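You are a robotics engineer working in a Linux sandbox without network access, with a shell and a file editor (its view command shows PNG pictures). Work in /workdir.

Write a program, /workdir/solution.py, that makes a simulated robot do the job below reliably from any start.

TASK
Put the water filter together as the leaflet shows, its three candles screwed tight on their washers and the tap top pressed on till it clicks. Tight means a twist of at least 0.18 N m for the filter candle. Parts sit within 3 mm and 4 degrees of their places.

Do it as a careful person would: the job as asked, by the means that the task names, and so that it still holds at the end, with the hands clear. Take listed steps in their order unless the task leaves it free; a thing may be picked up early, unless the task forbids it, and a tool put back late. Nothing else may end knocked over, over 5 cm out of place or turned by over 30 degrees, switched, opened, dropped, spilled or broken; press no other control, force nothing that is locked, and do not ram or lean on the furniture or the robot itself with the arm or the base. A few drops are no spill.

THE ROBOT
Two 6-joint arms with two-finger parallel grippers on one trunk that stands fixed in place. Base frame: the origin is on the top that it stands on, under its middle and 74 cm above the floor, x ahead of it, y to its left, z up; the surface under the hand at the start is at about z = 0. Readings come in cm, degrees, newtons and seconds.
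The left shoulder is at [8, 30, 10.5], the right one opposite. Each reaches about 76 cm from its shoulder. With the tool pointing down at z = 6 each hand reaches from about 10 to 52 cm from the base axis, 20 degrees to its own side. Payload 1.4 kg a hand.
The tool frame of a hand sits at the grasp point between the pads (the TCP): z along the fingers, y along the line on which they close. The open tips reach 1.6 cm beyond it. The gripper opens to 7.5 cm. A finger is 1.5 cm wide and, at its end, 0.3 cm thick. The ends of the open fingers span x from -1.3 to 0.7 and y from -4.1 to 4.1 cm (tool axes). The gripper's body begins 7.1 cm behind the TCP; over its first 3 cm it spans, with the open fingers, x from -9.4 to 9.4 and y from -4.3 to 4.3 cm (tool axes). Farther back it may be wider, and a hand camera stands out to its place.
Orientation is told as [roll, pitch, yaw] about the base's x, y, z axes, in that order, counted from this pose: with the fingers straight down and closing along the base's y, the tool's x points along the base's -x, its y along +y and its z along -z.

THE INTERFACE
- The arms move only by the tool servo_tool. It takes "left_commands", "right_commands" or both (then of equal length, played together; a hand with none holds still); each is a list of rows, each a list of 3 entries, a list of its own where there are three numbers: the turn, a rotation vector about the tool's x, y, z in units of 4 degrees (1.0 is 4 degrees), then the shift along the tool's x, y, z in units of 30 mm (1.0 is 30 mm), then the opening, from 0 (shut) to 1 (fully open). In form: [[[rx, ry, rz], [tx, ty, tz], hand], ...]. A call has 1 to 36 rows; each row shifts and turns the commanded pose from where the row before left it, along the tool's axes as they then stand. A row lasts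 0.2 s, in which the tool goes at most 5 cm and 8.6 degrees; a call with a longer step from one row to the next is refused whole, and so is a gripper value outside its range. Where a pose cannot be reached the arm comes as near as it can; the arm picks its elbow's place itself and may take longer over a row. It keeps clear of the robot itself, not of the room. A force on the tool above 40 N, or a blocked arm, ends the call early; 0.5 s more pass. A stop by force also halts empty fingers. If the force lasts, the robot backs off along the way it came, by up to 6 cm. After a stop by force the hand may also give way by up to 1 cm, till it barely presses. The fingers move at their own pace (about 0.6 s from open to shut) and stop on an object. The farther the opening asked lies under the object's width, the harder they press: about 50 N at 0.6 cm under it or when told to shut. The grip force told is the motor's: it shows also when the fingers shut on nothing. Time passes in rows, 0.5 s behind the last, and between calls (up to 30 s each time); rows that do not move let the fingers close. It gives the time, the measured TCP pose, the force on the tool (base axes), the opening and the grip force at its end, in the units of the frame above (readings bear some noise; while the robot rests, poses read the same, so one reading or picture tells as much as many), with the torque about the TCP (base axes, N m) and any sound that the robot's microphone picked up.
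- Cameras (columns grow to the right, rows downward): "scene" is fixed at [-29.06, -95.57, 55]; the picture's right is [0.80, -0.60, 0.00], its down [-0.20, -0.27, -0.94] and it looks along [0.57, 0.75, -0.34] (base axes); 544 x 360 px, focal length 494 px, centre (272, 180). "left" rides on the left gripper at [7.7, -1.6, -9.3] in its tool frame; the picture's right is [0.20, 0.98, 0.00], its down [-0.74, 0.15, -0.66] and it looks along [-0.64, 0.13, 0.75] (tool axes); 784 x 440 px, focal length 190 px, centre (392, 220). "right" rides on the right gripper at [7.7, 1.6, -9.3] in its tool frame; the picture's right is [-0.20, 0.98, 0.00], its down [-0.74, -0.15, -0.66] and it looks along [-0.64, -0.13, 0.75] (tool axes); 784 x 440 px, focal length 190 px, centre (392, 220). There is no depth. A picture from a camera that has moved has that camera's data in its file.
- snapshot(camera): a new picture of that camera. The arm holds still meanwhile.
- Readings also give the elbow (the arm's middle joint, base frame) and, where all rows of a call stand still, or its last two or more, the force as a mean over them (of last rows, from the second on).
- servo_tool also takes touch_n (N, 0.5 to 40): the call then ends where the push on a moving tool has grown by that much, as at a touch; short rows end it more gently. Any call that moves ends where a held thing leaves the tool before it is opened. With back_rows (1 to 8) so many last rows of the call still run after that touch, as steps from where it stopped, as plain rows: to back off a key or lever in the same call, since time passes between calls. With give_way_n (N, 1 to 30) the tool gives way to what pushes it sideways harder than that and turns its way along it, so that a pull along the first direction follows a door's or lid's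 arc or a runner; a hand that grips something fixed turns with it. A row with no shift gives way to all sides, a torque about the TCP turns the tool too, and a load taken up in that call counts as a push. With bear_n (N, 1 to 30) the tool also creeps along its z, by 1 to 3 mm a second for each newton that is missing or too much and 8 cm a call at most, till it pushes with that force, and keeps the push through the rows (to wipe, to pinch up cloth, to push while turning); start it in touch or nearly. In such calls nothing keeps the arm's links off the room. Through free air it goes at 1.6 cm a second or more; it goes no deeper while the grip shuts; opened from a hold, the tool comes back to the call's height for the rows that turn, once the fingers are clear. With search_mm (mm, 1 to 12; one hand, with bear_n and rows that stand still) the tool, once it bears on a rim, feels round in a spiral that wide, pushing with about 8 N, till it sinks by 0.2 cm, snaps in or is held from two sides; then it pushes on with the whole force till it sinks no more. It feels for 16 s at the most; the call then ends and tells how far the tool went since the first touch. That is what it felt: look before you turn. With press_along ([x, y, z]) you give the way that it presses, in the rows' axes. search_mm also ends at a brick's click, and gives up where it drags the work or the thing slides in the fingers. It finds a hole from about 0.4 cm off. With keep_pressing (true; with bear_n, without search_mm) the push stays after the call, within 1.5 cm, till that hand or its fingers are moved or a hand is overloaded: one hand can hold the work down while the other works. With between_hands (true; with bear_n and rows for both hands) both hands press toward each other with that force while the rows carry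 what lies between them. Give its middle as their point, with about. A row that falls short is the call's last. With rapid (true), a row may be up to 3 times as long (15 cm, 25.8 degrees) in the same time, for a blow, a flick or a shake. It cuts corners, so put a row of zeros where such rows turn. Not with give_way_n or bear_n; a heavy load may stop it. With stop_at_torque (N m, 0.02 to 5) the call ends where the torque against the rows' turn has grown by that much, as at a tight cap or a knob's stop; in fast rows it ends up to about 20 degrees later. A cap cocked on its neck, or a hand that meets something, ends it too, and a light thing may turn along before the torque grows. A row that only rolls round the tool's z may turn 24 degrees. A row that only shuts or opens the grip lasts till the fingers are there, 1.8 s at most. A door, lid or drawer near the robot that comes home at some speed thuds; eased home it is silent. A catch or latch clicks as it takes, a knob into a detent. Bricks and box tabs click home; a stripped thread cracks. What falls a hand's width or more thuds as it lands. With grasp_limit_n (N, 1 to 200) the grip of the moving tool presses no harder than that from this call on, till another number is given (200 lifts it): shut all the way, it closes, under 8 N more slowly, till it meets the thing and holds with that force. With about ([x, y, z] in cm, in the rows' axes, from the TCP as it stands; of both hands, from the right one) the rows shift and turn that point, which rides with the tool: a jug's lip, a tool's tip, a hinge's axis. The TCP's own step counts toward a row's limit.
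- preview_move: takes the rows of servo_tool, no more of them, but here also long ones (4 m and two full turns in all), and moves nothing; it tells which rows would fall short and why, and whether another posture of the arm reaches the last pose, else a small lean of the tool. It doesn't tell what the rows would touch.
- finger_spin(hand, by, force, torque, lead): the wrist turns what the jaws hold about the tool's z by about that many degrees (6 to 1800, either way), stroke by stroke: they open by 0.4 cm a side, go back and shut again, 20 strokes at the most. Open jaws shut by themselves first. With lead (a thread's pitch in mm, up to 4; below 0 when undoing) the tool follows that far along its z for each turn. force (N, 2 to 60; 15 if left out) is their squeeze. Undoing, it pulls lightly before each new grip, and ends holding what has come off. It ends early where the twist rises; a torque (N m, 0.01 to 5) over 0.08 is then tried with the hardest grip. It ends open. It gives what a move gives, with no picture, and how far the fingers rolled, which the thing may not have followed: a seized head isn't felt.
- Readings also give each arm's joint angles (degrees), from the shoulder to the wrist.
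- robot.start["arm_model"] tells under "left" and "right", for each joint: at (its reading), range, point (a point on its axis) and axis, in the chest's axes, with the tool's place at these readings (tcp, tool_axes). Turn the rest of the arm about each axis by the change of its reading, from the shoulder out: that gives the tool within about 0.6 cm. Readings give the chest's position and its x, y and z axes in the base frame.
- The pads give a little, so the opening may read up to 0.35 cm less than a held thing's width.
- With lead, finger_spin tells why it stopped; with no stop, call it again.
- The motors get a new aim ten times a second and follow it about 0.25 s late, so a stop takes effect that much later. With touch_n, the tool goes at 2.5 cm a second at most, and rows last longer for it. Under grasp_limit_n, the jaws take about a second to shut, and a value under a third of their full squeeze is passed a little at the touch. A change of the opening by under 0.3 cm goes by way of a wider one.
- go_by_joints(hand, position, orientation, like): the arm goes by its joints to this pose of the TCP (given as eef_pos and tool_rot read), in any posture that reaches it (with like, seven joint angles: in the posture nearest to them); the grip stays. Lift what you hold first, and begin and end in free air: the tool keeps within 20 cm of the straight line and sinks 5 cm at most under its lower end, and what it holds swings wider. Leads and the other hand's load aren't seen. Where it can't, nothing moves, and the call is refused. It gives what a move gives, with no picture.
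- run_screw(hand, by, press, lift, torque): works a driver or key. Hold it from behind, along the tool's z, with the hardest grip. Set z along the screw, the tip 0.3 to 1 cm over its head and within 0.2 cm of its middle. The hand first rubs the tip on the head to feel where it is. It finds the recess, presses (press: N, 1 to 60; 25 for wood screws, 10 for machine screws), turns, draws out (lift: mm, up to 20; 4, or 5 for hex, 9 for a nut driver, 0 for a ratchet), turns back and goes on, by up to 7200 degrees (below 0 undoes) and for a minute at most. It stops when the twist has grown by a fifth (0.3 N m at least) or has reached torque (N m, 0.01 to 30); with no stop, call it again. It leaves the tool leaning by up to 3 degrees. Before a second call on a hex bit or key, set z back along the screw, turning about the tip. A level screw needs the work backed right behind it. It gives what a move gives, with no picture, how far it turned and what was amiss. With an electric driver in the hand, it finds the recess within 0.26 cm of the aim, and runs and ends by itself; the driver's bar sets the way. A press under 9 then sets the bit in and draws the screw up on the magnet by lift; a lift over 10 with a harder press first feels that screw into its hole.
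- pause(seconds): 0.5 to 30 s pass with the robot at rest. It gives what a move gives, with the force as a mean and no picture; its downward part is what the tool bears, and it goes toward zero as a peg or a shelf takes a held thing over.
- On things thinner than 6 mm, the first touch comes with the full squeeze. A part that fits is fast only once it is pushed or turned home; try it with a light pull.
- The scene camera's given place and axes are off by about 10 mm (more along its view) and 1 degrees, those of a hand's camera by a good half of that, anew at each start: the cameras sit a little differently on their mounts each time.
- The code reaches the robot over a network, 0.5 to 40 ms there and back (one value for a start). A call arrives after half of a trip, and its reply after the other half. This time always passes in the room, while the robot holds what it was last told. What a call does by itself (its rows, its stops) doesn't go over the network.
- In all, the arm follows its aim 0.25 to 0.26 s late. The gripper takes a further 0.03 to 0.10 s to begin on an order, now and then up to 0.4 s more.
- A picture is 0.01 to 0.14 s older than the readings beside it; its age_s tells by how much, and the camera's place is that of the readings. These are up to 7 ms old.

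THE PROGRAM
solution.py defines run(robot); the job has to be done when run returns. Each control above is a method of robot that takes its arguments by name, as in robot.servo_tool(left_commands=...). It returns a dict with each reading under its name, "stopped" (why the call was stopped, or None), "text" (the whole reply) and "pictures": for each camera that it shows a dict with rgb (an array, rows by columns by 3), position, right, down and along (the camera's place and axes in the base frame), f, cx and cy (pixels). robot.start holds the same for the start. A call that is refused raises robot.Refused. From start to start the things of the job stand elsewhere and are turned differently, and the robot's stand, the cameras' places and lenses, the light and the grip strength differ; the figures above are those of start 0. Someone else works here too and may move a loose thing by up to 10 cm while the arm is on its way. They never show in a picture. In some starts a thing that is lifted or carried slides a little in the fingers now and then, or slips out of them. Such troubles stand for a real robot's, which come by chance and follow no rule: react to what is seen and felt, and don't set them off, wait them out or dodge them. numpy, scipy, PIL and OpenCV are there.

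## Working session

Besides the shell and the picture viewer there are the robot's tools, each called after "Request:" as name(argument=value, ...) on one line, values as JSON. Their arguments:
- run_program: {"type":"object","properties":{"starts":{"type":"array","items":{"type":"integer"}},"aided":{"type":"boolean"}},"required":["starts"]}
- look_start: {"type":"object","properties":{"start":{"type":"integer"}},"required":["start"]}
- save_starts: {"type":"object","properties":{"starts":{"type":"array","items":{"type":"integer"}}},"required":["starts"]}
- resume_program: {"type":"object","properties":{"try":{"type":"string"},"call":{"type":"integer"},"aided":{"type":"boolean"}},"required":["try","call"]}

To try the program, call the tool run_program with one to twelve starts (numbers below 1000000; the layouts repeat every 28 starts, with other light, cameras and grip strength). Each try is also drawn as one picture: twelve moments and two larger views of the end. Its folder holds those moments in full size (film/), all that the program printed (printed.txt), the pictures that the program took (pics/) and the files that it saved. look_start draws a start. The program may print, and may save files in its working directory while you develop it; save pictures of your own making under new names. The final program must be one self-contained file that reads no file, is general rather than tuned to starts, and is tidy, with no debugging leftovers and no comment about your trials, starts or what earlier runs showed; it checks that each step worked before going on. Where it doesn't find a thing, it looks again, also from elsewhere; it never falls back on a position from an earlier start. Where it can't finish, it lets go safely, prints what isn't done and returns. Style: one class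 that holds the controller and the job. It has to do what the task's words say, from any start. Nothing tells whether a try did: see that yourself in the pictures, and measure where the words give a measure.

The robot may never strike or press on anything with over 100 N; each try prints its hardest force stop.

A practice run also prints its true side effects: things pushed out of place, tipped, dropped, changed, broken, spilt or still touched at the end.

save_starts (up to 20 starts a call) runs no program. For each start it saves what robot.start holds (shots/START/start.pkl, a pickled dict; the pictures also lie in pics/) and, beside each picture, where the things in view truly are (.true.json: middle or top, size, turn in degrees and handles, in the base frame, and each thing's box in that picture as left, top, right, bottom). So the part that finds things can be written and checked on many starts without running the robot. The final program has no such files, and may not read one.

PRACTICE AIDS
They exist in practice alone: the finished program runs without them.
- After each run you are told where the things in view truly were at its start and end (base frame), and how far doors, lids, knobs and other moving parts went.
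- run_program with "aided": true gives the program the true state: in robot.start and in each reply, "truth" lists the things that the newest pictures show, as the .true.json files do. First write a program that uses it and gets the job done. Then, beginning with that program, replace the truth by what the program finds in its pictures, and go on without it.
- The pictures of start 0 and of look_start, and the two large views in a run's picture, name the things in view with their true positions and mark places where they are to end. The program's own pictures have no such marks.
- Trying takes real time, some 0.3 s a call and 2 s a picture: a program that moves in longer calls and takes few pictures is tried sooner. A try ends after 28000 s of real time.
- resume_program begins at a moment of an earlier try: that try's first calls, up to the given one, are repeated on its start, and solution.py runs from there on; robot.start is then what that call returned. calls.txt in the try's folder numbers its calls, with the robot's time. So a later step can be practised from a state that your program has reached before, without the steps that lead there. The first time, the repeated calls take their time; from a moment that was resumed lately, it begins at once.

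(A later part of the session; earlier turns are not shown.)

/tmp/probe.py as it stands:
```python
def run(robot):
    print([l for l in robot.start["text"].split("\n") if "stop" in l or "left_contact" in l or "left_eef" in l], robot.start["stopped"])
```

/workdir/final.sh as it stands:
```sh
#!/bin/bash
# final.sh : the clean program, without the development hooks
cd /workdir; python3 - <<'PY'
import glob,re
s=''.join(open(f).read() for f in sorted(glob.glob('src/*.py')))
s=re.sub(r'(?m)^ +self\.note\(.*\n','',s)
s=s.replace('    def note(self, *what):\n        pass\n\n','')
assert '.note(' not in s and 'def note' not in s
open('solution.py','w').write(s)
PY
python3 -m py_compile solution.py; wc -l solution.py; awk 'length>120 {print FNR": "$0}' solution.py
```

Request:
resume_program(try="062_start160", call=27)

```text
start 160: the program ran to its end; ended at 52 s after 0 calls; force stops 0; side effects: wf seal is still touched; picture: runs/070_start160/film.png
truly, at the start (base frame, cm): water filter base middle [39.7, 5.0, 8.8], turned -90.0 degrees; tap seal middle [50.0, 23.2, 1.3], turned 111.0 degrees; candle deck middle [28.5, 35.3, 2.1], turned -1.0 degrees; sealing washer middle [14.4, 10.0, 0.4], turned -13.0 degrees; sealing washer middle [22.7, -0.2, 0.4], turned -74.0 degrees; sealing washer middle [23.7, -11.3, 0.4], turned -36.0 degrees; upper tank middle [56.5, 36.1, 5.6], turned -169.0 degrees; filter lid middle [23.9, -24.4, 1.4], turned -88.0 degrees; strainer cup middle [49.6, -11.9, 1.4], turned -104.0 degrees; filler cap middle [47.8, -24.5, 1.5], turned -21.0 degrees; tap top middle [45.3, 18.7, 1.6], turned -15.0 degrees; filter candle middle [15.6, -3.2, 4.2], turned 101.0 degrees; filter candle middle [13.6, 21.6, 4.2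], turned -71.0 degrees; filter candle middle [33.7, 19.3, 4.2], turned -176.0 degrees; idli mould middle [46.5, -42.3, 2.1], turned -110.0 degrees; idli mould middle [30.0, -43.3, 2.1], turned -55.0 degrees
truly, at the end (base frame, cm): water filter base middle [39.7, 5.0, 8.8], turned -90.0 degrees; tap seal middle [50.0, 23.2, 1.3], turned 111.0 degrees; candle deck middle [28.5, 35.3, 2.1], turned -1.0 degrees; sealing washer middle [14.4, 10.0, 0.4], turned -13.0 degrees; sealing washer middle [22.7, -0.2, 0.4], turned -74.0 degrees; upper tank middle [56.5, 36.1, 5.6], turned -169.0 degrees; filter lid middle [23.9, -24.4, 1.4], turned -88.0 degrees; strainer cup middle [49.6, -11.9, 1.4], turned -104.0 degrees; filler cap middle [47.8, -24.5, 1.5], turned -21.0 degrees; tap top middle [45.3, 18.7, 1.6], turned -15.0 degrees; filter candle middle [15.6, -3.2, 4.2], turned 101.0 degrees; filter candle middle [13.6, 21.6, 4.2], turned -71.0 degrees; filter candle middle [33.7, 19.3, 4.2], turned -176.0 degrees; idli mould middle [30.0, -43.3, 2.1], turned -55.0 degrees; idli mould middle [27.9, -59.0, 2.1], turned -90.0 degrees; water filter leaflet middle [66.9, -15.0, 13.3], turned -90.0 degrees
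['left_eef_pos: [49.69, 23.4, 2.71]', 'left_contact_force: [0.2, -0.3, 1.8]'] None
```

```bash
cd /workdir; ./final.sh; cmp solution.py /tmp/final_v5.py && echo same
```

```text
2174 solution.py
same
```

```bash
cd /workdir; cp /tmp/probe.py solution.py
```

```text
(no output)
```

Request:
resume_program(try="062_start160", call=51)

```text
start 160: the program ran to its end; ended at 92 s after 0 calls; force stops 1, the hardest at 40 N; side effects: wf button is still touched; picture: runs/071_start160/film.png
truly, at the start (base frame, cm): water filter base middle [39.7, 5.0, 8.8], turned -90.0 degrees; tap seal middle [50.0, 23.2, 1.3], turned 111.0 degrees; candle deck middle [28.5, 35.3, 2.1], turned -1.0 degrees; sealing washer middle [14.4, 10.0, 0.4], turned -13.0 degrees; sealing washer middle [22.7, -0.2, 0.4], turned -74.0 degrees; sealing washer middle [23.7, -11.3, 0.4], turned -36.0 degrees; upper tank middle [56.5, 36.1, 5.6], turned -169.0 degrees; filter lid middle [23.9, -24.4, 1.4], turned -88.0 degrees; strainer cup middle [49.6, -11.9, 1.4], turned -104.0 degrees; filler cap middle [47.8, -24.5, 1.5], turned -21.0 degrees; tap top middle [45.3, 18.7, 1.6], turned -15.0 degrees; filter candle middle [15.6, -3.2, 4.2], turned 101.0 degrees; filter candle middle [13.6, 21.6, 4.2], turned -71.0 degrees; filter candle middle [33.7, 19.3, 4.2], turned -176.0 degrees; idli mould middle [46.5, -42.3, 2.1], turned -110.0 degrees; idli mould middle [30.0, -43.3, 2.1], turned -55.0 degrees
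truly, at the end (base frame, cm): water filter base middle [39.7, 5.0, 8.8], turned -90.0 degrees; tap seal middle [29.4, 5.0, 8.1], turned 85.0 degrees; candle deck middle [28.5, 35.3, 2.1], turned -1.0 degrees; sealing washer middle [14.4, 10.0, 0.4], turned -13.0 degrees; sealing washer middle [22.7, -0.2, 0.4], turned -74.0 degrees; upper tank middle [56.5, 36.1, 5.6], turned -169.0 degrees; filter lid middle [23.9, -24.4, 1.4], turned -88.0 degrees; strainer cup middle [49.6, -11.9, 1.4], turned -104.0 degrees; filler cap middle [47.8, -24.5, 1.5], turned -21.0 degrees; tap top middle [45.4, 18.6, 1.7], turned -18.0 degrees; filter candle middle [15.6, -3.2, 4.2], turned 101.0 degrees; filter candle middle [13.6, 21.6, 4.2], turned -71.0 degrees; filter candle middle [33.7, 19.3, 4.2], turned -176.0 degrees; idli mould middle [30.0, -43.3, 2.1], turned -55.0 degrees; idli mould middle [27.9, -59.0, 2.1], turned -90.0 degrees; water filter leaflet middle [66.9, -15.0, 13.3], turned -90.0 degrees
['left_eef_pos: [45.21, 18.9, 2.56]', 'left_contact_force: [1.8, 0.0, 1.4]', 'stops so far: 1, the hardest at 40 N', 'stopped in row 1 (left hand): the force on the tool passed its limit at 40 N (the readings are from after the stop); the commanded pose is now the measured one'] stopped in row 1 (left hand): the force on the tool passed its limit at 40 N (the readings are from after the stop); the commanded pose is now the measured one
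```

```bash
cd /workdir; ./final.sh; cmp solution.py /tmp/final_v5.py && echo same
```

```text
2174 solution.py
same
```

Request:
run_program(starts=[172,173,174,175,176,177,178,179,180,181,182,183], aided=false)

```text
start 172: the program ran to its end; ended at 880 s after 579 calls; force stops 0; side effects: none; picture: runs/072_start172/film.png
truly, at the start (base frame, cm): water filter base middle [39.7, 25.0, 8.8], turned -90.0 degrees; tap seal middle [30.5, 9.9, 1.3], turned 160.0 degrees; candle deck middle [37.4, 56.2, 2.1], turned -91.0 degrees; sealing washer middle [27.9, 38.8, 0.4], turned 52.0 degrees; sealing washer middle [24.9, 9.5, 0.4], turned -76.0 degrees; sealing washer middle [20.8, 18.5, 0.4], turned -124.0 degrees; upper tank middle [64.3, 42.8, 5.6], turned 68.0 degrees; filter lid middle [30.8, -4.7, 1.4], turned -89.0 degrees; strainer cup middle [47.8, 6.9, 1.4], turned -115.0 degrees; filler cap middle [47.1, -6.7, 1.5], turned -108.0 degrees; tap top middle [14.5, 23.3, 1.6], turned 125.0 degrees; filter candle middle [16.5, 6.1, 4.2], turned 138.0 degrees; filter candle middle [38.3, 42.4, 4.2], turned -21.0 degrees; filter candle middle [13.4, 48.3, 4.2], turned -111.0 degrees; idli mould middle [46.5, -22.3, 2.1], turned -110.0 degrees; steamer hood middle [51.0, -40.0, 8.8], turned -90.0 degrees
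truly, at the end (base frame, cm): water filter base middle [39.0, 25.4, 8.8], turned -97.0 degrees; candle deck middle [41.7, 25.0, 17.4], turned -97.0 degrees; upper tank middle [40.9, 25.2, 22.0], turned 53.0 degrees; filter lid middle [41.0, 25.1, 28.3], turned -36.0 degrees; strainer cup middle [41.0, 25.2, 29.3], turned -98.0 degrees; filler cap middle [40.9, 25.2, 31.5], turned -75.0 degrees; filter candle middle [43.4, 28.5, 21.4], turned -180.0 degrees; filter candle middle [42.5, 21.3, 21.4], turned -77.0 degrees; filter candle middle [36.7, 25.7, 21.4], turned 122.0 degrees; idli mould middle [27.9, -39.0, 2.1], turned -90.0 degrees; post knob middle [23.0, -52.0, 1.1], turned -90.0 degrees; peg block middle [23.2, -61.0, 0.8], turned -90.0 degrees; steamer hood middle [51.0, -40.0, 8.8], turned -90.0 degrees; steamer dish middle [37.5, -56.0, 7.9], turned -90.0 degrees; idli mould middle [30.0, -23.3, 2.1], turned -55.0 degrees
Setback: no free path for the left hand.
The water filter is put together; its candles are tight at 0.31, 0.29, 0.46 N m.

start 173: the program ran to its end; ended at 835 s after 548 calls; force stops 0; side effects: none; picture: runs/072_start173/film.png
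truly, at the start (base frame, cm): water filter base middle [37.8, 4.8, 8.8], turned -89.0 degrees; tap seal middle [34.4, -10.9, 1.3], turned 87.0 degrees; candle deck middle [32.3, 35.5, 2.1], turned -88.0 degrees; sealing washer middle [14.3, 13.7, 0.4], turned -107.0 degrees; upper tank middle [55.3, 27.3, 5.6], turned -44.0 degrees; filter lid middle [30.5, -25.5, 1.4], turned -90.0 degrees; strainer cup middle [43.0, -10.8, 1.4], turned 174.0 degrees; filler cap middle [46.3, -23.5, 1.5], turned 126.0 degrees; tap top middle [9.9, -0.2, 1.6], turned -7.0 degrees; filter candle middle [36.5, 20.0, 4.2], turned -7.0 degrees; filter candle middle [16.3, -3.6, 4.2], turned -4.0 degrees; filter candle middle [17.0, 25.0, 4.2], turned 87.0 degrees; idli mould middle [46.5, -42.3, 2.1], turned -110.0 degrees; idli mould middle [30.0, -43.3, 2.1], turned -55.0 degrees; water filter leaflet middle [67.0, -14.2, 13.3], turned -91.0 degrees; steamer hood middle [51.0, -60.0, 8.8], turned -90.0 degrees
truly, at the end (base frame, cm): water filter base middle [37.8, 5.5, 8.8], turned -94.0 degrees; candle deck middle [40.4, 5.2, 17.4], turned -95.0 degrees; upper tank middle [39.6, 5.4, 22.0], turned -81.0 degrees; filter lid middle [39.6, 5.4, 28.3], turned -66.0 degrees; strainer cup middle [39.6, 5.3, 29.3], turned 128.0 degrees; filler cap middle [39.6, 5.3, 31.5], turned 161.0 degrees; tap top middle [27.4, 6.2, 8.7], turned 58.0 degrees; filter candle middle [41.4, 1.5, 21.4], turned -46.0 degrees; filter candle middle [42.0, 8.8, 21.4], turned 16.0 degrees; filter candle middle [35.4, 5.7, 21.4], turned 13.0 degrees; idli mould middle [30.0, -43.3, 2.1], turned -55.0 degrees; idli mould middle [27.9, -59.0, 2.1], turned -90.0 degrees; idli mould middle [46.5, -42.3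, 2.1], turned -110.0 degrees; steamer hood middle [51.0, -60.0, 8.8], turned -90.0 degrees
The water filter is put together; its candles are tight at 0.35, 0.35, 0.34 N m.

start 174: the program ran to its end; ended at 840 s after 554 calls; force stops 0; side effects: none; picture: runs/072_start174/film.png
truly, at the start (base frame, cm): water filter base middle [39.7, 5.0, 8.8], turned -90.0 degrees; tap seal middle [19.0, -0.3, 1.3], turned 57.0 degrees; candle deck middle [26.0, 34.8, 2.1], turned 169.0 degrees; sealing washer middle [33.0, -12.3, 0.4], turned -128.0 degrees; sealing washer middle [24.4, 2.8, 0.4], turned -93.0 degrees; upper tank middle [51.5, 27.9, 5.6], turned 43.0 degrees; filter lid middle [30.5, -25.5, 1.4], turned -90.0 degrees; strainer cup middle [49.4, -10.1, 1.4], turned 6.0 degrees; filler cap middle [47.3, -26.5, 1.5], turned 116.0 degrees; filter candle middle [29.5, 19.1, 4.2], turned 61.0 degrees; filter candle middle [17.0, 8.7, 4.2], turned -106.0 degrees; filter candle middle [18.2, 17.1, 4.2], turned -61.0 degrees; idli mould middle [46.5, -42.3, 2.1], turned -110.0 degrees; idli mould middle [30.0, -43.3, 2.1], turned -55.0 degrees; water filter leaflet middle [66.4, -13.4, 13.3], turned -90.0 degrees; steamer hood middle [51.0, -60.0, 8.8], turned -90.0 degrees
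truly, at the end (base frame, cm): water filter base middle [43.8, 11.8, 8.8], turned -97.0 degrees; candle deck middle [45.3, 12.4, 17.4], turned 22.0 degrees; upper tank middle [45.6, 11.6, 22.0], turned 19.0 degrees; filter lid middle [45.6, 11.6, 28.3], turned -42.0 degrees; strainer cup middle [45.7, 11.6, 29.3], turned 13.0 degrees; filler cap middle [45.7, 11.7, 31.5], turned -167.0 degrees; tap top middle [33.5, 13.1, 8.7], turned 81.0 degrees; filter candle middle [47.2, 7.7, 21.4], turned 69.0 degrees; filter candle middle [48.2, 14.9, 21.4], turned -42.0 degrees; filter candle middle [41.4, 12.1, 21.4], turned 8.0 degrees; idli mould middle [30.0, -43.3, 2.1], turned -55.0 degrees; idli mould middle [27.9, -59.0, 2.1], turned -90.0 degrees; idli mould middle [46.5, -42.3, 2.1], turned -110.0 degrees; steamer hood middle [51.0, -60.0, 8.8], turned -90.0 degrees; post knob middle [23.0, -72.0, 1.1], turned -90.0 degrees
The water filter is put together; its candles are tight at 0.28, 0.33, 0.32 N m.

start 175: the program ran to its end; ended at 859 s after 554 calls; force stops 0; side effects: none; picture: runs/072_start175/film.png
truly, at the start (base frame, cm): water filter base middle [39.7, 5.0, 8.8], turned -90.0 degrees; tap seal middle [54.2, -5.7, 1.3], turned -69.0 degrees; candle deck middle [32.3, 35.9, 2.1], turned -96.0 degrees; sealing washer middle [34.6, 19.6, 0.4], turned 80.0 degrees; sealing washer middle [29.5, -12.0, 0.4], turned 99.0 degrees; sealing washer middle [14.4, -13.5, 0.4], turned 125.0 degrees; upper tank middle [53.0, 24.7, 5.6], turned -5.0 degrees; filter lid middle [30.5, -25.5, 1.4], turned -90.0 degrees; strainer cup middle [40.9, -9.8, 1.4], turned -88.0 degrees; filler cap middle [47.5, -25.4, 1.5], turned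 -62.0 degrees; tap top middle [54.8, 11.4, 1.6], turned -179.0 degrees; filter candle middle [18.2, 6.2, 4.2], turned 41.0 degrees; filter candle middle [25.1, 20.9, 4.2], turned -149.0 degrees; filter candle middle [9.9, 1.1, 4.2], turned 124.0 degrees; idli mould middle [46.5, -42.3, 2.1], turned -110.0 degrees; idli mould middle [30.0, -43.3, 2.1], turned -55.0 degrees
truly, at the end (base frame, cm): water filter base middle [39.3, 5.6, 8.8], turned -97.0 degrees; candle deck middle [41.9, 5.3, 17.4], turned -97.0 degrees; upper tank middle [41.1, 5.4, 22.0], turned -46.0 degrees; filter lid middle [41.2, 5.3, 28.3], turned -62.0 degrees; strainer cup middle [41.2, 5.3, 29.3], turned -101.0 degrees; filler cap middle [41.2, 5.3, 31.5], turned -22.0 degrees; tap top middle [29.0, 6.9, 8.7], turned -142.0 degrees; filter candle middle [36.9, 6.0, 21.4], turned 145.0 degrees; filter candle middle [43.6, 8.7, 21.4], turned -172.0 degrees; idli mould middle [30.0, -43.3, 2.1], turned -55.0 degrees; idli mould middle [27.9, -59.0, 2.1], turned -90.0 degrees; idli mould middle [46.5, -42.3, 2.1], turned -110.0 degrees; steamer hood middle [51.0, -60.0, 8.8], turned -90.0 degrees; post knob middle [23.0, -72.0, 1.1], turned -90.0 degrees
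The water filter is put together; its candles are tight at 0.36, 0.30, 0.27 N m.

start 176: the program ran to its end; ended at 920 s after 590 calls; force stops 0; side effects: none; picture: runs/072_start176/film.png
truly, at the start (base frame, cm): water filter base middle [40.0, 2.8, 8.8], turned -90.0 degrees; tap seal middle [8.8, 1.5, 1.3], turned -38.0 degrees; candle deck middle [32.9, 34.5, 2.1], turned -90.0 degrees; sealing washer middle [7.9, -10.1, 0.4], turned 63.0 degrees; sealing washer middle [8.9, 6.7, 0.4], turned -134.0 degrees; upper tank middle [55.6, 29.2, 5.6], turned -71.0 degrees; filter lid middle [30.5, -25.5, 1.4], turned -90.0 degrees; strainer cup middle [49.7, -12.8, 1.4], turned -89.0 degrees; filler cap middle [48.5, -26.8, 1.5], turned -72.0 degrees; tap top middle [8.4, -3.7, 1.6], turned 149.0 degrees; filter candle middle [22.8, 16.6, 4.2], turned -4.0 degrees; filter candle middle [15.5, 23.0, 4.2], turned -152.0 degrees; filter candle middle [18.5, -0.4, 4.2], turned 62.0 degrees; idli mould middle [46.5, -42.3, 2.1], turned -110.0 degrees; idli mould middle [30.0, -43.3, 2.1], turned -55.0 degrees; water filter leaflet middle [66.9, -15.0, 13.3], turned -90.0 degrees
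truly, at the end (base frame, cm): water filter base middle [39.7, 3.8, 8.8], turned -99.0 degrees; candle deck middle [42.4, 3.3, 17.4], turned -99.0 degrees; sealing washer middle [44.2, 6.7, 16.8], turned 164.0 degrees; upper tank middle [41.6, 3.5, 22.0], turned -118.0 degrees; filter lid middle [41.7, 3.5, 28.3], turned -67.0 degrees; strainer cup middle [41.7, 3.5, 29.3], turned -75.0 degrees; filler cap middle [41.7, 3.6, 31.5], turned -26.0 degrees; tap top middle [29.4, 5.4, 8.7], turned -98.0 degrees; filter candle middle [37.4, 4.2, 21.4], turned 16.0 degrees; filter candle middle [44.2, 6.7, 21.4], turned 145.0 degrees; filter candle middle [43.0, -0.5, 21.4], turned 64.0 degrees; idli mould middle [30.0, -43.3, 2.1], turned -55.0 degrees; idli mould middle [27.9, -59.0, 2.1], turned -90.0 degrees; idli mould middle [46.5, -42.3, 2.1], turned -110.0 degrees; steamer hood middle [51.0, -60.0, 8.8], turned -90.0 degrees; post knob middle [23.0, -72.0, 1.1], turned -90.0 degrees
Setback: the seal is not where it was.
The water filter is put together; its candles are tight at 0.36, 0.32, 0.32 N m.

start 177: the program ran to its end; ended at 891 s after 584 calls; force stops 0; side effects: none; picture: runs/072_start177/film.png
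truly, at the start (base frame, cm): water filter base middle [40.8, 2.8, 8.8], turned -94.0 degrees; tap seal middle [24.8, -0.5, 1.3], turned 14.0 degrees; candle deck middle [25.9, 34.6, 2.1], turned -165.0 degrees; sealing washer middle [35.9, -15.1, 0.4], turned 28.0 degrees; sealing washer middle [22.6, -7.8, 0.4], turned -140.0 degrees; upper tank middle [56.5, 29.5, 5.6], turned -162.0 degrees; filter lid middle [21.7, -24.0, 1.4], turned -94.0 degrees; strainer cup middle [50.0, -14.7, 1.4], turned -94.0 degrees; filler cap middle [46.7, -25.3, 1.5], turned 176.0 degrees; filter candle middle [41.6, 21.5, 4.2], turned -97.0 degrees; filter candle middle [15.8, 15.6, 4.2], turned -49.0 degrees; idli mould middle [46.5, -42.3, 2.1], turned -110.0 degrees; idli mould middle [30.0, -43.3, 2.1], turned -55.0 degrees; water filter leaflet middle [66.9, -15.0, 13.3], turned -90.0 degrees; steamer hood middle [51.0, -60.0, 8.8], turned -90.0 degrees; idli mould middle [27.9, -59.0, 2.1], turned -90.0 degrees
truly, at the end (base frame, cm): water filter base middle [40.9, 4.0, 8.8], turned -105.0 degrees; candle deck middle [42.0, 2.9, 17.4], turned 135.0 degrees; upper tank middle [42.7, 3.6, 22.0], turned 158.0 degrees; filter lid middle [42.8, 3.6, 28.3], turned -52.0 degrees; strainer cup middle [42.9, 3.6, 29.3], turned -75.0 degrees; filler cap middle [42.8, 3.7, 31.5], turned -122.0 degrees; tap top middle [30.9, 6.7, 8.7], turned 146.0 degrees; filter candle middle [38.6, 4.7, 21.4], turned -148.0 degrees; filter candle middle [45.6, 6.5, 21.4], turned -139.0 degrees; filter candle middle [43.7, -0.5, 21.4], turned -117.0 degrees; idli mould middle [30.0, -43.3, 2.1], turned -55.0 degrees; idli mould middle [27.9, -59.0, 2.1], turned -90.0 degrees; steamer hood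 middle [51.0, -60.0, 8.8], turned -90.0 degrees; idli mould middle [46.5, -42.3, 2.1], turned -110.0 degrees; post knob middle [23.0, -72.0, 1.1], turned -90.0 degrees
Setback: the cap needs another grip.
The water filter is put together; its candles are tight at 0.31, 0.28, 0.41 N m.

start 178: the program ran to its end; ended at 834 s after 558 calls; force stops 0; side effects: none; picture: runs/072_start178/film.png
truly, at the start (base frame, cm): water filter base middle [39.7, 0.0, 8.8], turned -90.0 degrees; tap seal middle [54.1, -2.8, 1.3], turned 34.0 degrees; candle deck middle [34.4, 30.2, 2.1], turned -94.0 degrees; sealing washer middle [14.7, -16.2, 0.4], turned 106.0 degrees; sealing washer middle [10.9, 4.4, 0.4], turned 38.0 degrees; sealing washer middle [22.9, -8.2, 0.4], turned 80.0 degrees; upper tank middle [65.2, 14.5, 5.6], turned -9.0 degrees; filter lid middle [31.3, -30.5, 1.4], turned -90.0 degrees; strainer cup middle [47.4, -17.8, 1.4], turned -57.0 degrees; filler cap middle [48.1, -30.8, 1.5], turned -104.0 degrees; tap top middle [37.9, -17.5, 1.6], turned -79.0 degrees; filter candle middle [21.1, 5.8, 4.2], turned -50.0 degrees; filter candle middle [44.8, 15.6, 4.2], turned 166.0 degrees; filter candle middle [25.3, 14.0, 4.2], turned -65.0 degrees; idli mould middle [46.5, -47.3, 2.1], turned -110.0 degrees; idli mould middle [30.0, -48.3, 2.1], turned -55.0 degrees
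truly, at the end (base frame, cm): water filter base middle [39.6, 1.1, 8.8], turned -100.0 degrees; candle deck middle [42.3, 0.6, 17.4], turned -101.0 degrees; upper tank middle [41.5, 0.8, 22.0], turned -40.0 degrees; filter lid middle [41.6, 0.7, 28.3], turned -74.0 degrees; strainer cup middle [41.6, 0.8, 29.3], turned -31.0 degrees; filler cap middle [41.5, 0.8, 31.5], turned -64.0 degrees; tap top middle [29.4, 2.9, 8.7], turned -82.0 degrees; filter candle middle [37.3, 1.5, 21.4], turned -17.0 degrees; filter candle middle [42.8, -3.2, 21.4], turned 119.0 degrees; filter candle middle [44.1, 4.0, 21.4], turned -43.0 degrees; idli mould middle [30.0, -48.3, 2.1], turned -55.0 degrees; idli mould middle [27.9, -64.0, 2.1], turned -90.0 degrees; idli mould middle [46.5, -47.3, 2.1], turned -110.0 degrees
The water filter is put together; its candles are tight at 0.28, 0.32, 0.32 N m.

start 179: the program ran to its end; ended at 886 s after 569 calls; force stops 0; side effects: none; picture: runs/072_start179/film.png
truly, at the start (base frame, cm): water filter base middle [39.7, 0.0, 8.8], turned -90.0 degrees; tap seal middle [54.3, -5.6, 1.3], turned -13.0 degrees; candle deck middle [24.1, 29.1, 2.1], turned 168.0 degrees; sealing washer middle [20.2, -15.1, 0.4], turned 93.0 degrees; sealing washer middle [42.4, -15.6, 0.4], turned -150.0 degrees; sealing washer middle [15.5, -25.6, 0.4], turned 11.0 degrees; upper tank middle [53.6, 24.3, 5.6], turned -179.0 degrees; filter lid middle [32.4, -29.0, 1.4], turned -96.0 degrees; strainer cup middle [51.3, -17.7, 1.4], turned -88.0 degrees; filler cap middle [49.4, -30.2, 1.5], turned -122.0 degrees; tap top middle [18.9, -6.7, 1.6], turned -58.0 degrees; filter candle middle [39.4, 18.7, 4.2], turned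 165.0 degrees; filter candle middle [21.7, 1.3, 4.2], turned 166.0 degrees; filter candle middle [27.7, -15.8, 4.2], turned -4.0 degrees; idli mould middle [46.5, -47.3, 2.1], turned -110.0 degrees; idli mould middle [30.0, -48.3, 2.1], turned -55.0 degrees
truly, at the end (base frame, cm): water filter base middle [40.3, 2.3, 8.8], turned -108.0 degrees; candle deck middle [41.8, 2.6, 17.4], turned 12.0 degrees; upper tank middle [42.1, 1.7, 22.0], turned 152.0 degrees; filter lid middle [42.2, 1.7, 28.3], turned -66.0 degrees; strainer cup middle [42.2, 1.6, 29.3], turned -69.0 degrees; filler cap middle [42.1, 1.6, 31.5], turned -79.0 degrees; tap top middle [30.4, 5.4, 8.7], turned -79.0 degrees; filter candle middle [38.0, 3.0, 21.4], turned 169.0 degrees; filter candle middle [45.1, 4.5, 21.4], turned 5.0 degrees; idli mould middle [30.0, -48.3, 2.1], turned -55.0 degrees; idli mould middle [27.9, -64.0, 2.1], turned -90.0 degrees; idli mould middle [46.5, -47.3, 2.1], turned -110.0 degrees
Setback: the washer is not where it was.
The water filter is put together; its candles are tight at 0.30, 0.29, 0.35 N m.

start 180: the program ran to its end; ended at 911 s after 603 calls; force stops 0; side effects: none; picture: runs/072_start180/film.png
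truly, at the start (base frame, cm): water filter base middle [41.8, 4.8, 8.8], turned -94.0 degrees; tap seal middle [11.2, -3.1, 1.3], turned 118.0 degrees; candle deck middle [32.6, 33.3, 2.1], turned -86.0 degrees; sealing washer middle [16.0, 25.3, 0.4], turned -86.0 degrees; sealing washer middle [40.9, -11.5, 0.4], turned 49.0 degrees; sealing washer middle [10.3, -14.4, 0.4], turned 96.0 degrees; upper tank middle [55.3, 28.8, 5.6], turned 166.0 degrees; filter lid middle [30.5, -25.5, 1.4], turned -90.0 degrees; strainer cup middle [50.0, -10.9, 1.4], turned -91.0 degrees; filler cap middle [48.3, -23.7, 1.5], turned -7.0 degrees; tap top middle [16.2, -23.0, 1.6], turned 67.0 degrees; filter candle middle [16.0, 17.9, 4.2], turned 155.0 degrees; filter candle middle [20.2, 5.2, 4.2], turned -4.0 degrees; idli mould middle [46.5, -42.3, 2.1], turned -110.0 degrees; idli mould middle [30.0, -43.3, 2.1], turned -55.0 degrees; water filter leaflet middle [66.9, -15.0, 13.3], turned -90.0 degrees
truly, at the end (base frame, cm): water filter base middle [41.8, 5.7, 8.8], turned -99.0 degrees; candle deck middle [44.5, 5.3, 17.4], turned -100.0 degrees; upper tank middle [43.7, 5.4, 22.0], turned 133.0 degrees; filter lid middle [43.7, 5.5, 28.3], turned -58.0 degrees; strainer cup middle [43.8, 5.4, 29.3], turned -116.0 degrees; filler cap middle [43.7, 5.4, 31.5], turned 61.0 degrees; tap top middle [31.5, 7.4, 8.7], turned 112.0 degrees; filter candle middle [39.5, 6.1, 21.4], turned -46.0 degrees; filter candle middle [45.1, 1.5, 21.4], turned 92.0 degrees; filter candle middle [46.3, 8.7, 21.4], turned 13.0 degrees; idli mould middle [30.0, -43.3, 2.1], turned -55.0 degrees; idli mould middle [27.9, -59.0, 2.1], turned -90.0 degrees; idli mould middle [46.5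, -42.3, 2.1], turned -110.0 degrees; steamer hood middle [51.0, -60.0, 8.8], turned -90.0 degrees
The water filter is put together; its candles are tight at 0.29, 0.32, 0.30 N m.

start 181: the program ran to its end; ended at 850 s after 559 calls; force stops 0; side effects: none; picture: runs/072_start181/film.png
truly, at the start (base frame, cm): water filter base middle [39.7, 15.0, 8.8], turned -90.0 degrees; tap seal middle [30.1, 2.1, 1.3], turned -171.0 degrees; candle deck middle [26.0, 46.5, 2.1], turned -129.0 degrees; sealing washer middle [23.7, 6.6, 0.4], turned 71.0 degrees; sealing washer middle [34.8, 2.0, 0.4], turned -172.0 degrees; sealing washer middle [32.4, -9.5, 0.4], turned -85.0 degrees; upper tank middle [57.2, 40.2, 5.6], turned 168.0 degrees; filter lid middle [16.5, -12.3, 1.4], turned 97.0 degrees; strainer cup middle [49.5, -1.3, 1.4], turned -71.0 degrees; filler cap middle [44.2, -16.0, 1.5], turned -77.0 degrees; tap top middle [16.0, 2.9, 1.6], turned -49.0 degrees; filter candle middle [16.6, 23.4, 4.2], turned 87.0 degrees; filter candle middle [29.8, 28.6, 4.2], turned -92.0 degrees; filter candle middle [12.4, 13.0, 4.2], turned 60.0 degrees; idli mould middle [46.5, -32.3, 2.1], turned -110.0 degrees; idli mould middle [30.0, -33.3, 2.1], turned -55.0 degrees
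truly, at the end (base frame, cm): water filter base middle [39.3, 15.9, 8.8], turned -98.0 degrees; candle deck middle [40.5, 14.9, 17.4], turned 141.0 degrees; upper tank middle [41.1, 15.6, 22.0], turned 137.0 degrees; filter lid middle [41.1, 15.6, 28.3], turned 153.0 degrees; strainer cup middle [41.0, 15.6, 29.3], turned -108.0 degrees; filler cap middle [41.0, 15.7, 31.5], turned -50.0 degrees; tap top middle [29.0, 17.4, 8.7], turned -23.0 degrees; filter candle middle [36.9, 16.3, 21.4], turned 31.0 degrees; filter candle middle [42.6, 11.7, 21.4], turned -167.0 degrees; filter candle middle [43.7, 18.9, 21.4], turned 51.0 degrees; idli mould middle [30.0, -33.3, 2.1], turned -55.0 degrees; steamer hood middle [51.0, -50.0, 8.8], turned -90.0 degrees; steamer dish middle [37.5, -66.0, 7.9], turned -90.0 degrees; idli mould middle [46.5, -32.3, 2.1], turned -110.0 degrees; peg block middle [23.2, -71.0, 0.8], turned -90.0 degrees
The water filter is put together; its candles are tight at 0.40, 0.40, 0.30 N m.

start 182: the program ran to its end; ended at 892 s after 586 calls; force stops 0; side effects: none; picture: runs/072_start182/film.png
truly, at the start (base frame, cm): water filter base middle [40.7, 5.6, 8.8], turned -90.0 degrees; candle deck middle [34.7, 36.6, 2.1], turned 6.0 degrees; sealing washer middle [19.4, 12.7, 0.4], turned -138.0 degrees; sealing washer middle [35.1, -8.6, 0.4], turned -86.0 degrees; sealing washer middle [21.0, 3.1, 0.4], turned 159.0 degrees; upper tank middle [63.5, 26.8, 5.6], turned -21.0 degrees; filter lid middle [20.3, -16.7, 1.4], turned 11.0 degrees; strainer cup middle [48.0, -10.3, 1.4], turned 19.0 degrees; filler cap middle [51.1, -22.3, 1.5], turned -1.0 degrees; tap top middle [36.1, -17.1, 1.6], turned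 67.0 degrees; filter candle middle [16.0, 33.0, 4.2], turned -21.0 degrees; filter candle middle [8.0, 16.0, 4.2], turned -41.0 degrees; filter candle middle [22.6, 21.4, 4.2], turned -66.0 degrees; idli mould middle [46.5, -37.3, 2.1], turned -110.0 degrees; idli mould middle [30.0, -38.3, 2.1], turned -55.0 degrees; steamer hood middle [51.0, -55.0, 8.8], turned -90.0 degrees
truly, at the end (base frame, cm): water filter base middle [41.3, 8.3, 8.8], turned -110.0 degrees; candle deck middle [43.8, 7.4, 17.4], turned -111.0 degrees; upper tank middle [43.1, 7.6, 22.0], turned -46.0 degrees; filter lid middle [43.2, 7.7, 28.3], turned 60.0 degrees; strainer cup middle [43.2, 7.6, 29.3], turned -11.0 degrees; filler cap middle [43.1, 7.6, 31.5], turned 67.0 degrees; tap top middle [31.6, 11.9, 8.7], turned 81.0 degrees; filter candle middle [39.1, 9.2, 21.4], turned -116.0 degrees; filter candle middle [43.7, 3.5, 21.4], turned -158.0 degrees; filter candle middle [46.3, 10.3, 21.4], turned -128.0 degrees; idli mould middle [30.0, -38.3, 2.1], turned -55.0 degrees; idli mould middle [27.9, -54.0, 2.1], turned -90.0 degrees; steamer hood middle [51.0, -55.0, 8.8], turned -90.0 degrees; post knob middle [23.0, -67.0, 1.1], turned -90.0 degrees; idli mould middle [46.5, -37.3, 2.1], turned -110.0 degrees
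Setback: no free path for the left hand.
The water filter is put together; its candles are tight at 0.37, 0.38, 0.44 N m.

start 183: the program ran to its end; ended at 1071 s after 661 calls; force stops 0; side effects: none; picture: runs/072_start183/film.png
truly, at the start (base frame, cm): water filter base middle [39.7, 5.0, 8.8], turned -90.0 degrees; tap seal middle [14.6, -2.9, 1.3], turned -162.0 degrees; candle deck middle [33.8, 34.2, 2.1], turned -89.0 degrees; sealing washer middle [36.6, -9.6, 0.4], turned 50.0 degrees; sealing washer middle [13.1, -10.0, 0.4], turned 88.0 degrees; upper tank middle [62.3, 24.4, 5.6], turned -88.0 degrees; filter lid middle [30.5, -25.5, 1.4], turned -90.0 degrees; strainer cup middle [49.1, -12.8, 1.4], turned 88.0 degrees; filler cap middle [48.9, -24.3, 1.5], turned -82.0 degrees; tap top middle [20.8, -5.6, 1.6], turned -61.0 degrees; filter candle middle [19.3, 32.9, 4.2], turned 63.0 degrees; filter candle middle [30.7, 19.2, 4.2], turned 110.0 degrees; filter candle middle [16.7, 8.0, 4.2], turned 66.0 degrees; idli mould middle [46.5, -42.3, 2.1], turned -110.0 degrees; idli mould middle [30.0, -43.3, 2.1], turned -55.0 degrees; water filter leaflet middle [66.9, -15.0, 13.3], turned -90.0 degrees
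truly, at the end (base frame, cm): water filter base middle [39.5, 6.6, 8.8], turned -103.0 degrees; candle deck middle [42.1, 6.0, 17.4], turned -103.0 degrees; upper tank middle [41.3, 6.2, 22.0], turned -113.0 degrees; filter lid middle [41.3, 6.1, 28.3], turned -63.0 degrees; strainer cup middle [41.4, 6.1, 29.3], turned 61.0 degrees; filler cap middle [41.4, 6.2, 31.5], turned -13.0 degrees; tap top middle [29.4, 9.0, 8.7], turned -38.0 degrees; filter candle middle [37.2, 7.2, 21.4], turned -13.0 degrees; filter candle middle [42.5, 2.2, 21.4], turned 68.0 degrees; filter candle middle [44.2, 9.3, 21.4], turned 119.0 degrees; idli mould middle [30.0, -43.3, 2.1], turned -55.0 degrees; idli mould middle [27.9, -59.0, 2.1], turned -90.0 degrees; idli mould middle [46.5, -42.3, 2.1], turned -110.0 degrees; steamer hood middle [51.0, -60.0, 8.8], turned -90.0 degrees
Setback: the seal is not where it was.
Setback: the cap needs another grip.
The water filter is put together; its candles are tight at 0.45, 0.34, 0.39 N m.
```

View /workdir/runs/072_start174/film.png

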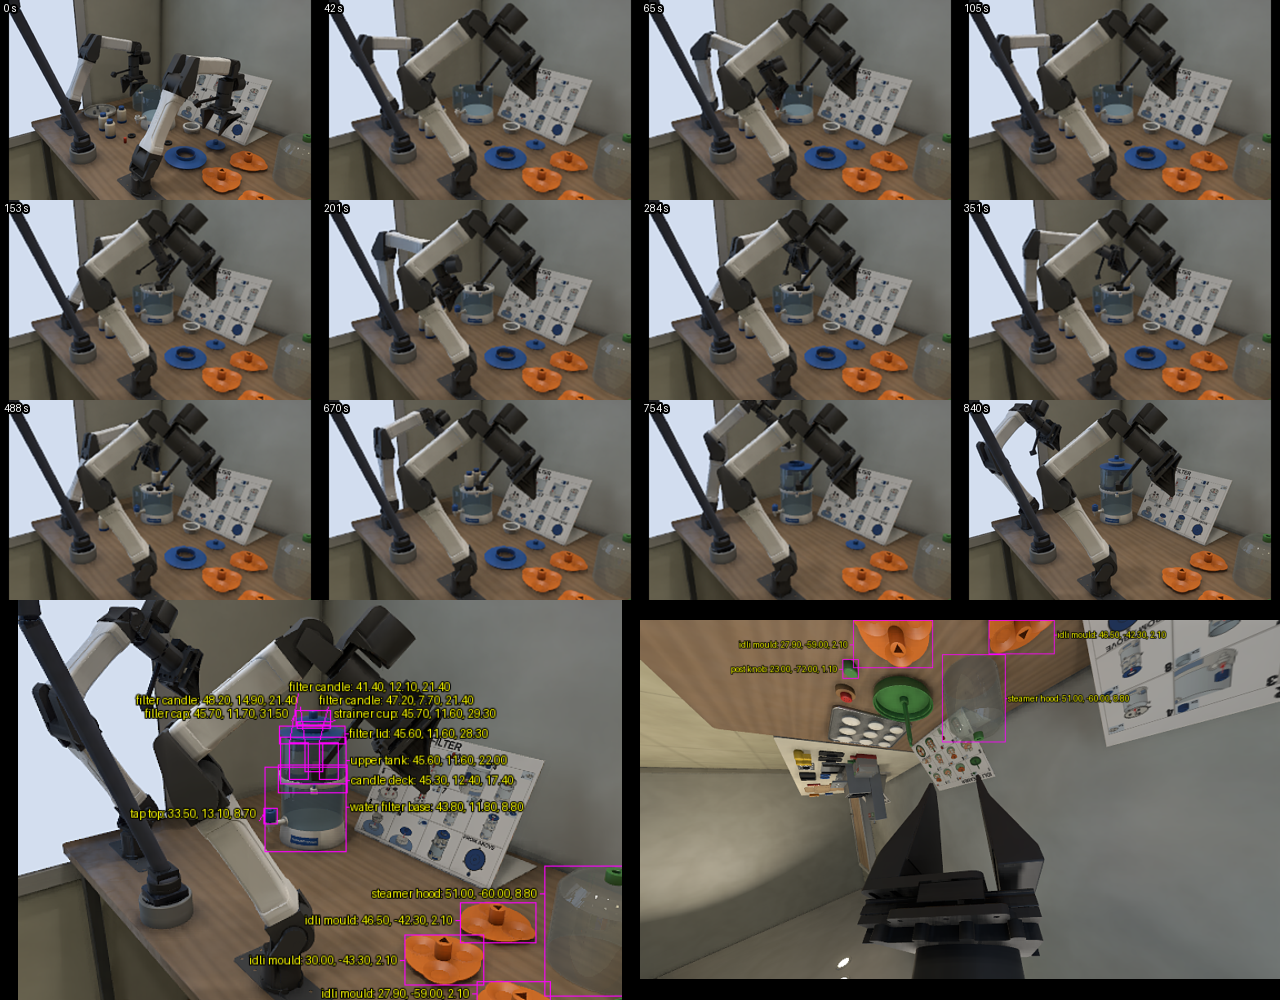

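```bash
cd /workdir; sed -n 1,110p runs/072_start174/calls.txt | awk '{d=$2-t; t=$2; if ($4!="snapshot") printf "%s:%.1f ", $1,d; else printf "| "}'; python3 - <<'E'
import cv2,numpy as np,glob
fs=[f for f in sorted(glob.glob('runs/072_start174/pics/*.png')) if 'scene' not in f][:20]
ims=[]
for f in fs:
    i=cv2.resize(cv2.imread(f),(392,220),interpolation=cv2.INTER_AREA);cv2.putText(i,f.split('/')[-1][:-4],(4,14),0,.5,(0,255,255),1);ims.append(i)
cv2.imwrite('/tmp/s174.png',np.vstack([np.hstack(ims[k:k+4]) for k in range(0,20,4)]))
E
```

```text
1:6.0 | 3:3.4 | 5:6.0 | 7:5.9 | 9:4.9 | 11:2.3 | 13:3.4 | 15:2.3 | 17:8.0 18:5.8 | 20:2.2 | 22:1.3 | 24:0.9 25:1.0 26:1.3 | 28:3.8 | 30:2.1 | 32:1.1 | 34:0.8 35:0.7 36:1.6 37:1.1 38:0.7 39:1.0 40:1.3 | 42:5.3 | 44:2.2 | 46:1.5 | 48:1.0 49:0.7 50:0.9 51:1.3 | 53:5.3 | 55:2.2 | 57:1.2 | 59:1.7 60:1.2 61:1.1 62:0.9 63:0.7 64:1.0 65:1.3 | 67:6.4 | 69:1.9 | 71:1.5 | 73:0.9 74:0.9 75:1.4 | 77:8.2 78:1.3 | 80:0.9 | 82:1.0 83:1.5 84:1.2 85:0.7 86:0.9 87:1.3 | 89:6.6 | 91:2.1 | 93:1.3 | 95:0.9 96:0.7 97:0.7 98:1.2 99:1.4 100:1.5 | 102:6.0 | 104:1.2 | 106:2.0 107:1.3 108:0.8 109:0.9 110:1.4 
```

View /tmp/s174.png

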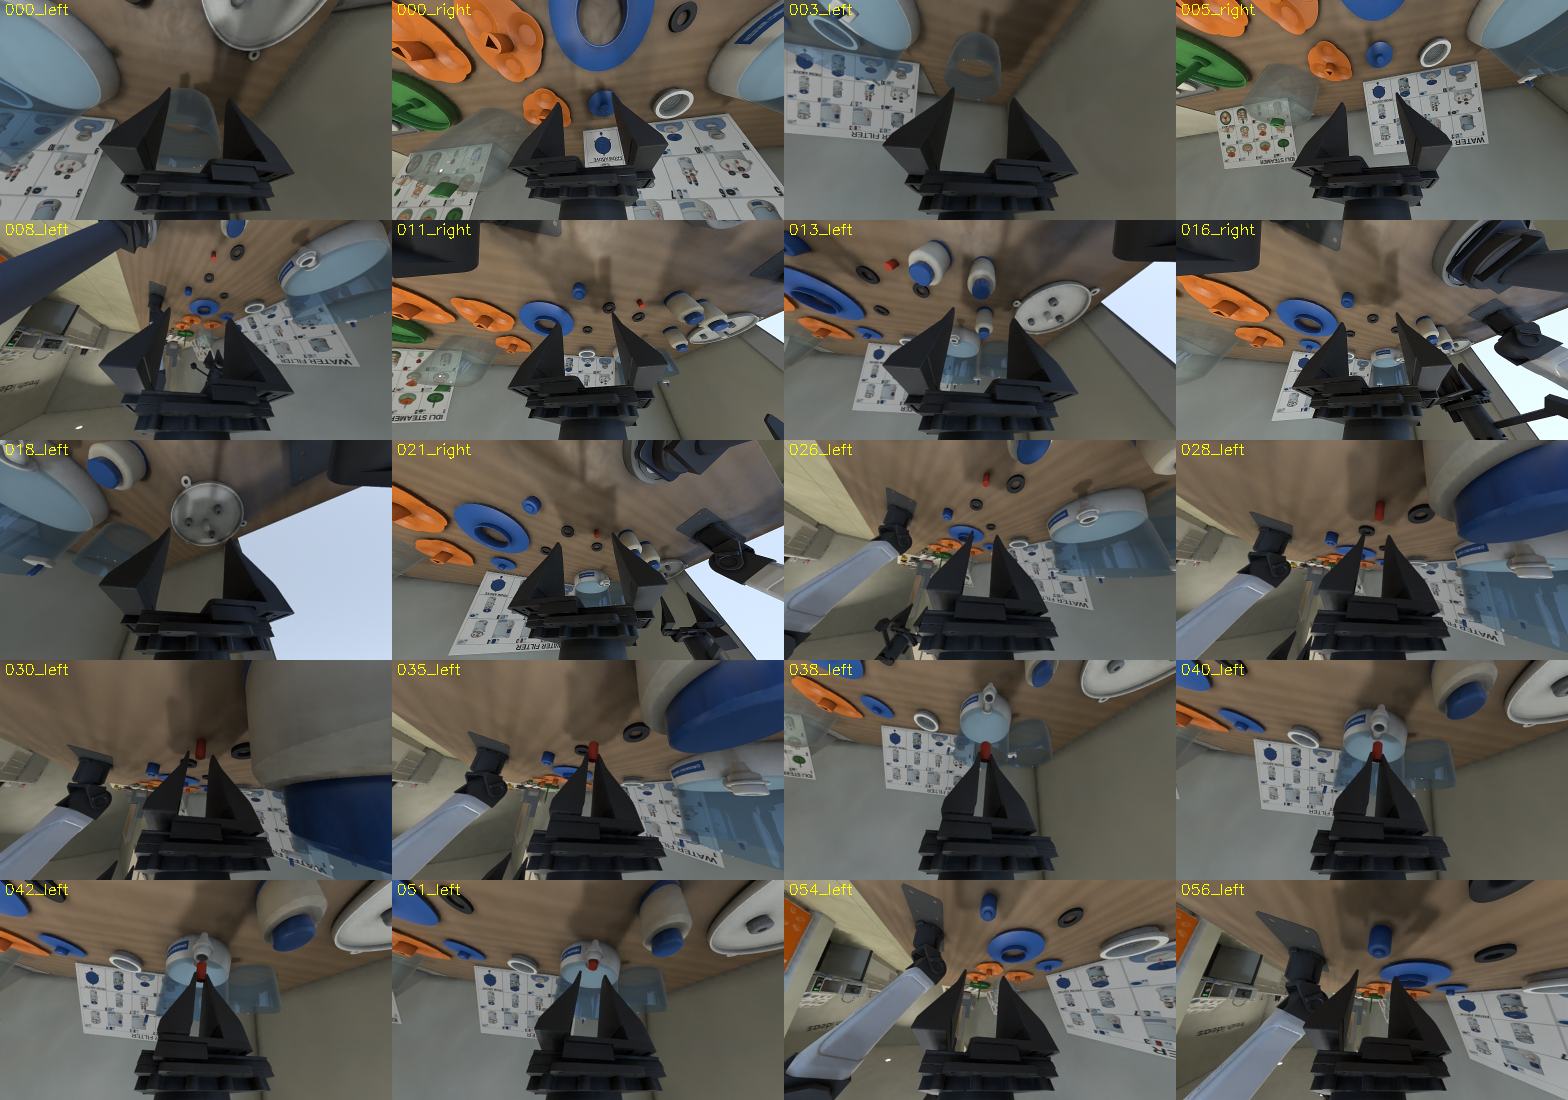

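```bash
cd /workdir; cat > solution.py <<'E'
def run(robot):
    s = robot.start
    print(s["left_eef_pos"], s["right_eef_pos"], s["left_contact_force"], s["right_contact_force"], s["stopped"])
E
```

```text
(no output)
```

Request:
resume_program(try="072_start174", call=4)

```text
start 174: the program ran to its end; ended at 9 s after 0 calls; force stops 0; side effects: none; picture: runs/073_start174/film.png
truly, at the start (base frame, cm): water filter base middle [39.7, 5.0, 8.8], turned -90.0 degrees; tap seal middle [19.0, -0.3, 1.3], turned 57.0 degrees; candle deck middle [26.0, 34.8, 2.1], turned 169.0 degrees; sealing washer middle [33.0, -12.3, 0.4], turned -128.0 degrees; sealing washer middle [24.4, 2.8, 0.4], turned -93.0 degrees; upper tank middle [51.5, 27.9, 5.6], turned 43.0 degrees; filter lid middle [30.5, -25.5, 1.4], turned -90.0 degrees; strainer cup middle [49.4, -10.1, 1.4], turned 6.0 degrees; filler cap middle [47.3, -26.5, 1.5], turned 116.0 degrees; filter candle middle [29.5, 19.1, 4.2], turned 61.0 degrees; filter candle middle [17.0, 8.7, 4.2], turned -106.0 degrees; filter candle middle [18.2, 17.1, 4.2], turned -61.0 degrees; idli mould middle [46.5, -42.3, 2.1], turned -110.0 degrees; idli mould middle [30.0, -43.3, 2.1], turned -55.0 degrees; water filter leaflet middle [66.4, -13.4, 13.3], turned -90.0 degrees; steamer hood middle [51.0, -60.0, 8.8], turned -90.0 degrees
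truly, at the end (base frame, cm): water filter base middle [39.7, 5.0, 8.8], turned -90.0 degrees; tap seal middle [19.0, -0.3, 1.3], turned 57.0 degrees; candle deck middle [26.0, 34.8, 2.1], turned 169.0 degrees; sealing washer middle [33.0, -12.3, 0.4], turned -128.0 degrees; sealing washer middle [24.4, 2.8, 0.4], turned -93.0 degrees; upper tank middle [51.5, 27.9, 5.6], turned 43.0 degrees; filter lid middle [30.5, -25.5, 1.4], turned -90.0 degrees; strainer cup middle [49.4, -10.1, 1.4], turned 6.0 degrees; filler cap middle [47.3, -26.5, 1.5], turned 116.0 degrees; filter candle middle [29.5, 19.1, 4.2], turned 61.0 degrees; filter candle middle [17.0, 8.7, 4.2], turned -106.0 degrees; filter candle middle [18.2, 17.1, 4.2], turned -61.0 degrees; idli mould middle [46.5, -42.3, 2.1], turned -110.0 degrees; idli mould middle [30.0, -43.3, 2.1], turned -55.0 degrees; water filter leaflet middle [66.4, -13.4, 13.3], turned -90.0 degrees; steamer hood middle [51.0, -60.0, 8.8], turned -90.0 degrees
[39.84, 29.76, 23.86] [39.86, -29.7, 23.82] [0.6, -0.1, 1.2] [-0.1, -0.3, -1.2] None
```

Request:
resume_program(try="072_start174", call=6)

```text
start 174: the program ran to its end; ended at 15 s after 0 calls; force stops 0; side effects: none; picture: runs/074_start174/film.png
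truly, at the start (base frame, cm): water filter base middle [39.7, 5.0, 8.8], turned -90.0 degrees; tap seal middle [19.0, -0.3, 1.3], turned 57.0 degrees; candle deck middle [26.0, 34.8, 2.1], turned 169.0 degrees; sealing washer middle [33.0, -12.3, 0.4], turned -128.0 degrees; sealing washer middle [24.4, 2.8, 0.4], turned -93.0 degrees; upper tank middle [51.5, 27.9, 5.6], turned 43.0 degrees; filter lid middle [30.5, -25.5, 1.4], turned -90.0 degrees; strainer cup middle [49.4, -10.1, 1.4], turned 6.0 degrees; filler cap middle [47.3, -26.5, 1.5], turned 116.0 degrees; filter candle middle [29.5, 19.1, 4.2], turned 61.0 degrees; filter candle middle [17.0, 8.7, 4.2], turned -106.0 degrees; filter candle middle [18.2, 17.1, 4.2], turned -61.0 degrees; idli mould middle [46.5, -42.3, 2.1], turned -110.0 degrees; idli mould middle [30.0, -43.3, 2.1], turned -55.0 degrees; water filter leaflet middle [66.4, -13.4, 13.3], turned -90.0 degrees; steamer hood middle [51.0, -60.0, 8.8], turned -90.0 degrees
truly, at the end (base frame, cm): water filter base middle [44.2, 11.2, 8.8], turned -91.0 degrees; tap seal middle [19.0, -0.3, 1.3], turned 57.0 degrees; candle deck middle [26.0, 34.8, 2.1], turned 169.0 degrees; sealing washer middle [33.0, -12.3, 0.4], turned -128.0 degrees; sealing washer middle [22.2, -7.7, 0.4], turned -130.0 degrees; sealing washer middle [24.4, 2.8, 0.4], turned -93.0 degrees; upper tank middle [51.5, 27.9, 5.6], turned 43.0 degrees; filter lid middle [30.5, -25.5, 1.4], turned -90.0 degrees; strainer cup middle [49.4, -10.1, 1.4], turned 6.0 degrees; filler cap middle [47.3, -26.5, 1.5], turned 116.0 degrees; tap top middle [17.8, -16.5, 1.6], turned 34.0 degrees; filter candle middle [29.5, 19.1, 4.2], turned 61.0 degrees; filter candle middle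 [17.0, 8.7, 4.2], turned -106.0 degrees; filter candle middle [18.2, 17.1, 4.2], turned -61.0 degrees; idli mould middle [46.5, -42.3, 2.1], turned -110.0 degrees; idli mould middle [30.0, -43.3, 2.1], turned -55.0 degrees
[13.12, 5.41, 25.34] [39.87, -29.7, 23.83] [0.3, -0.4, 1.2] [0.2, -0.3, -0.6] None
```

```bash
cd /workdir; cp solution.py /tmp/probe.py; ./final.sh; cmp solution.py /tmp/final_v5.py && echo same
```

```text
2174 solution.py
same
```

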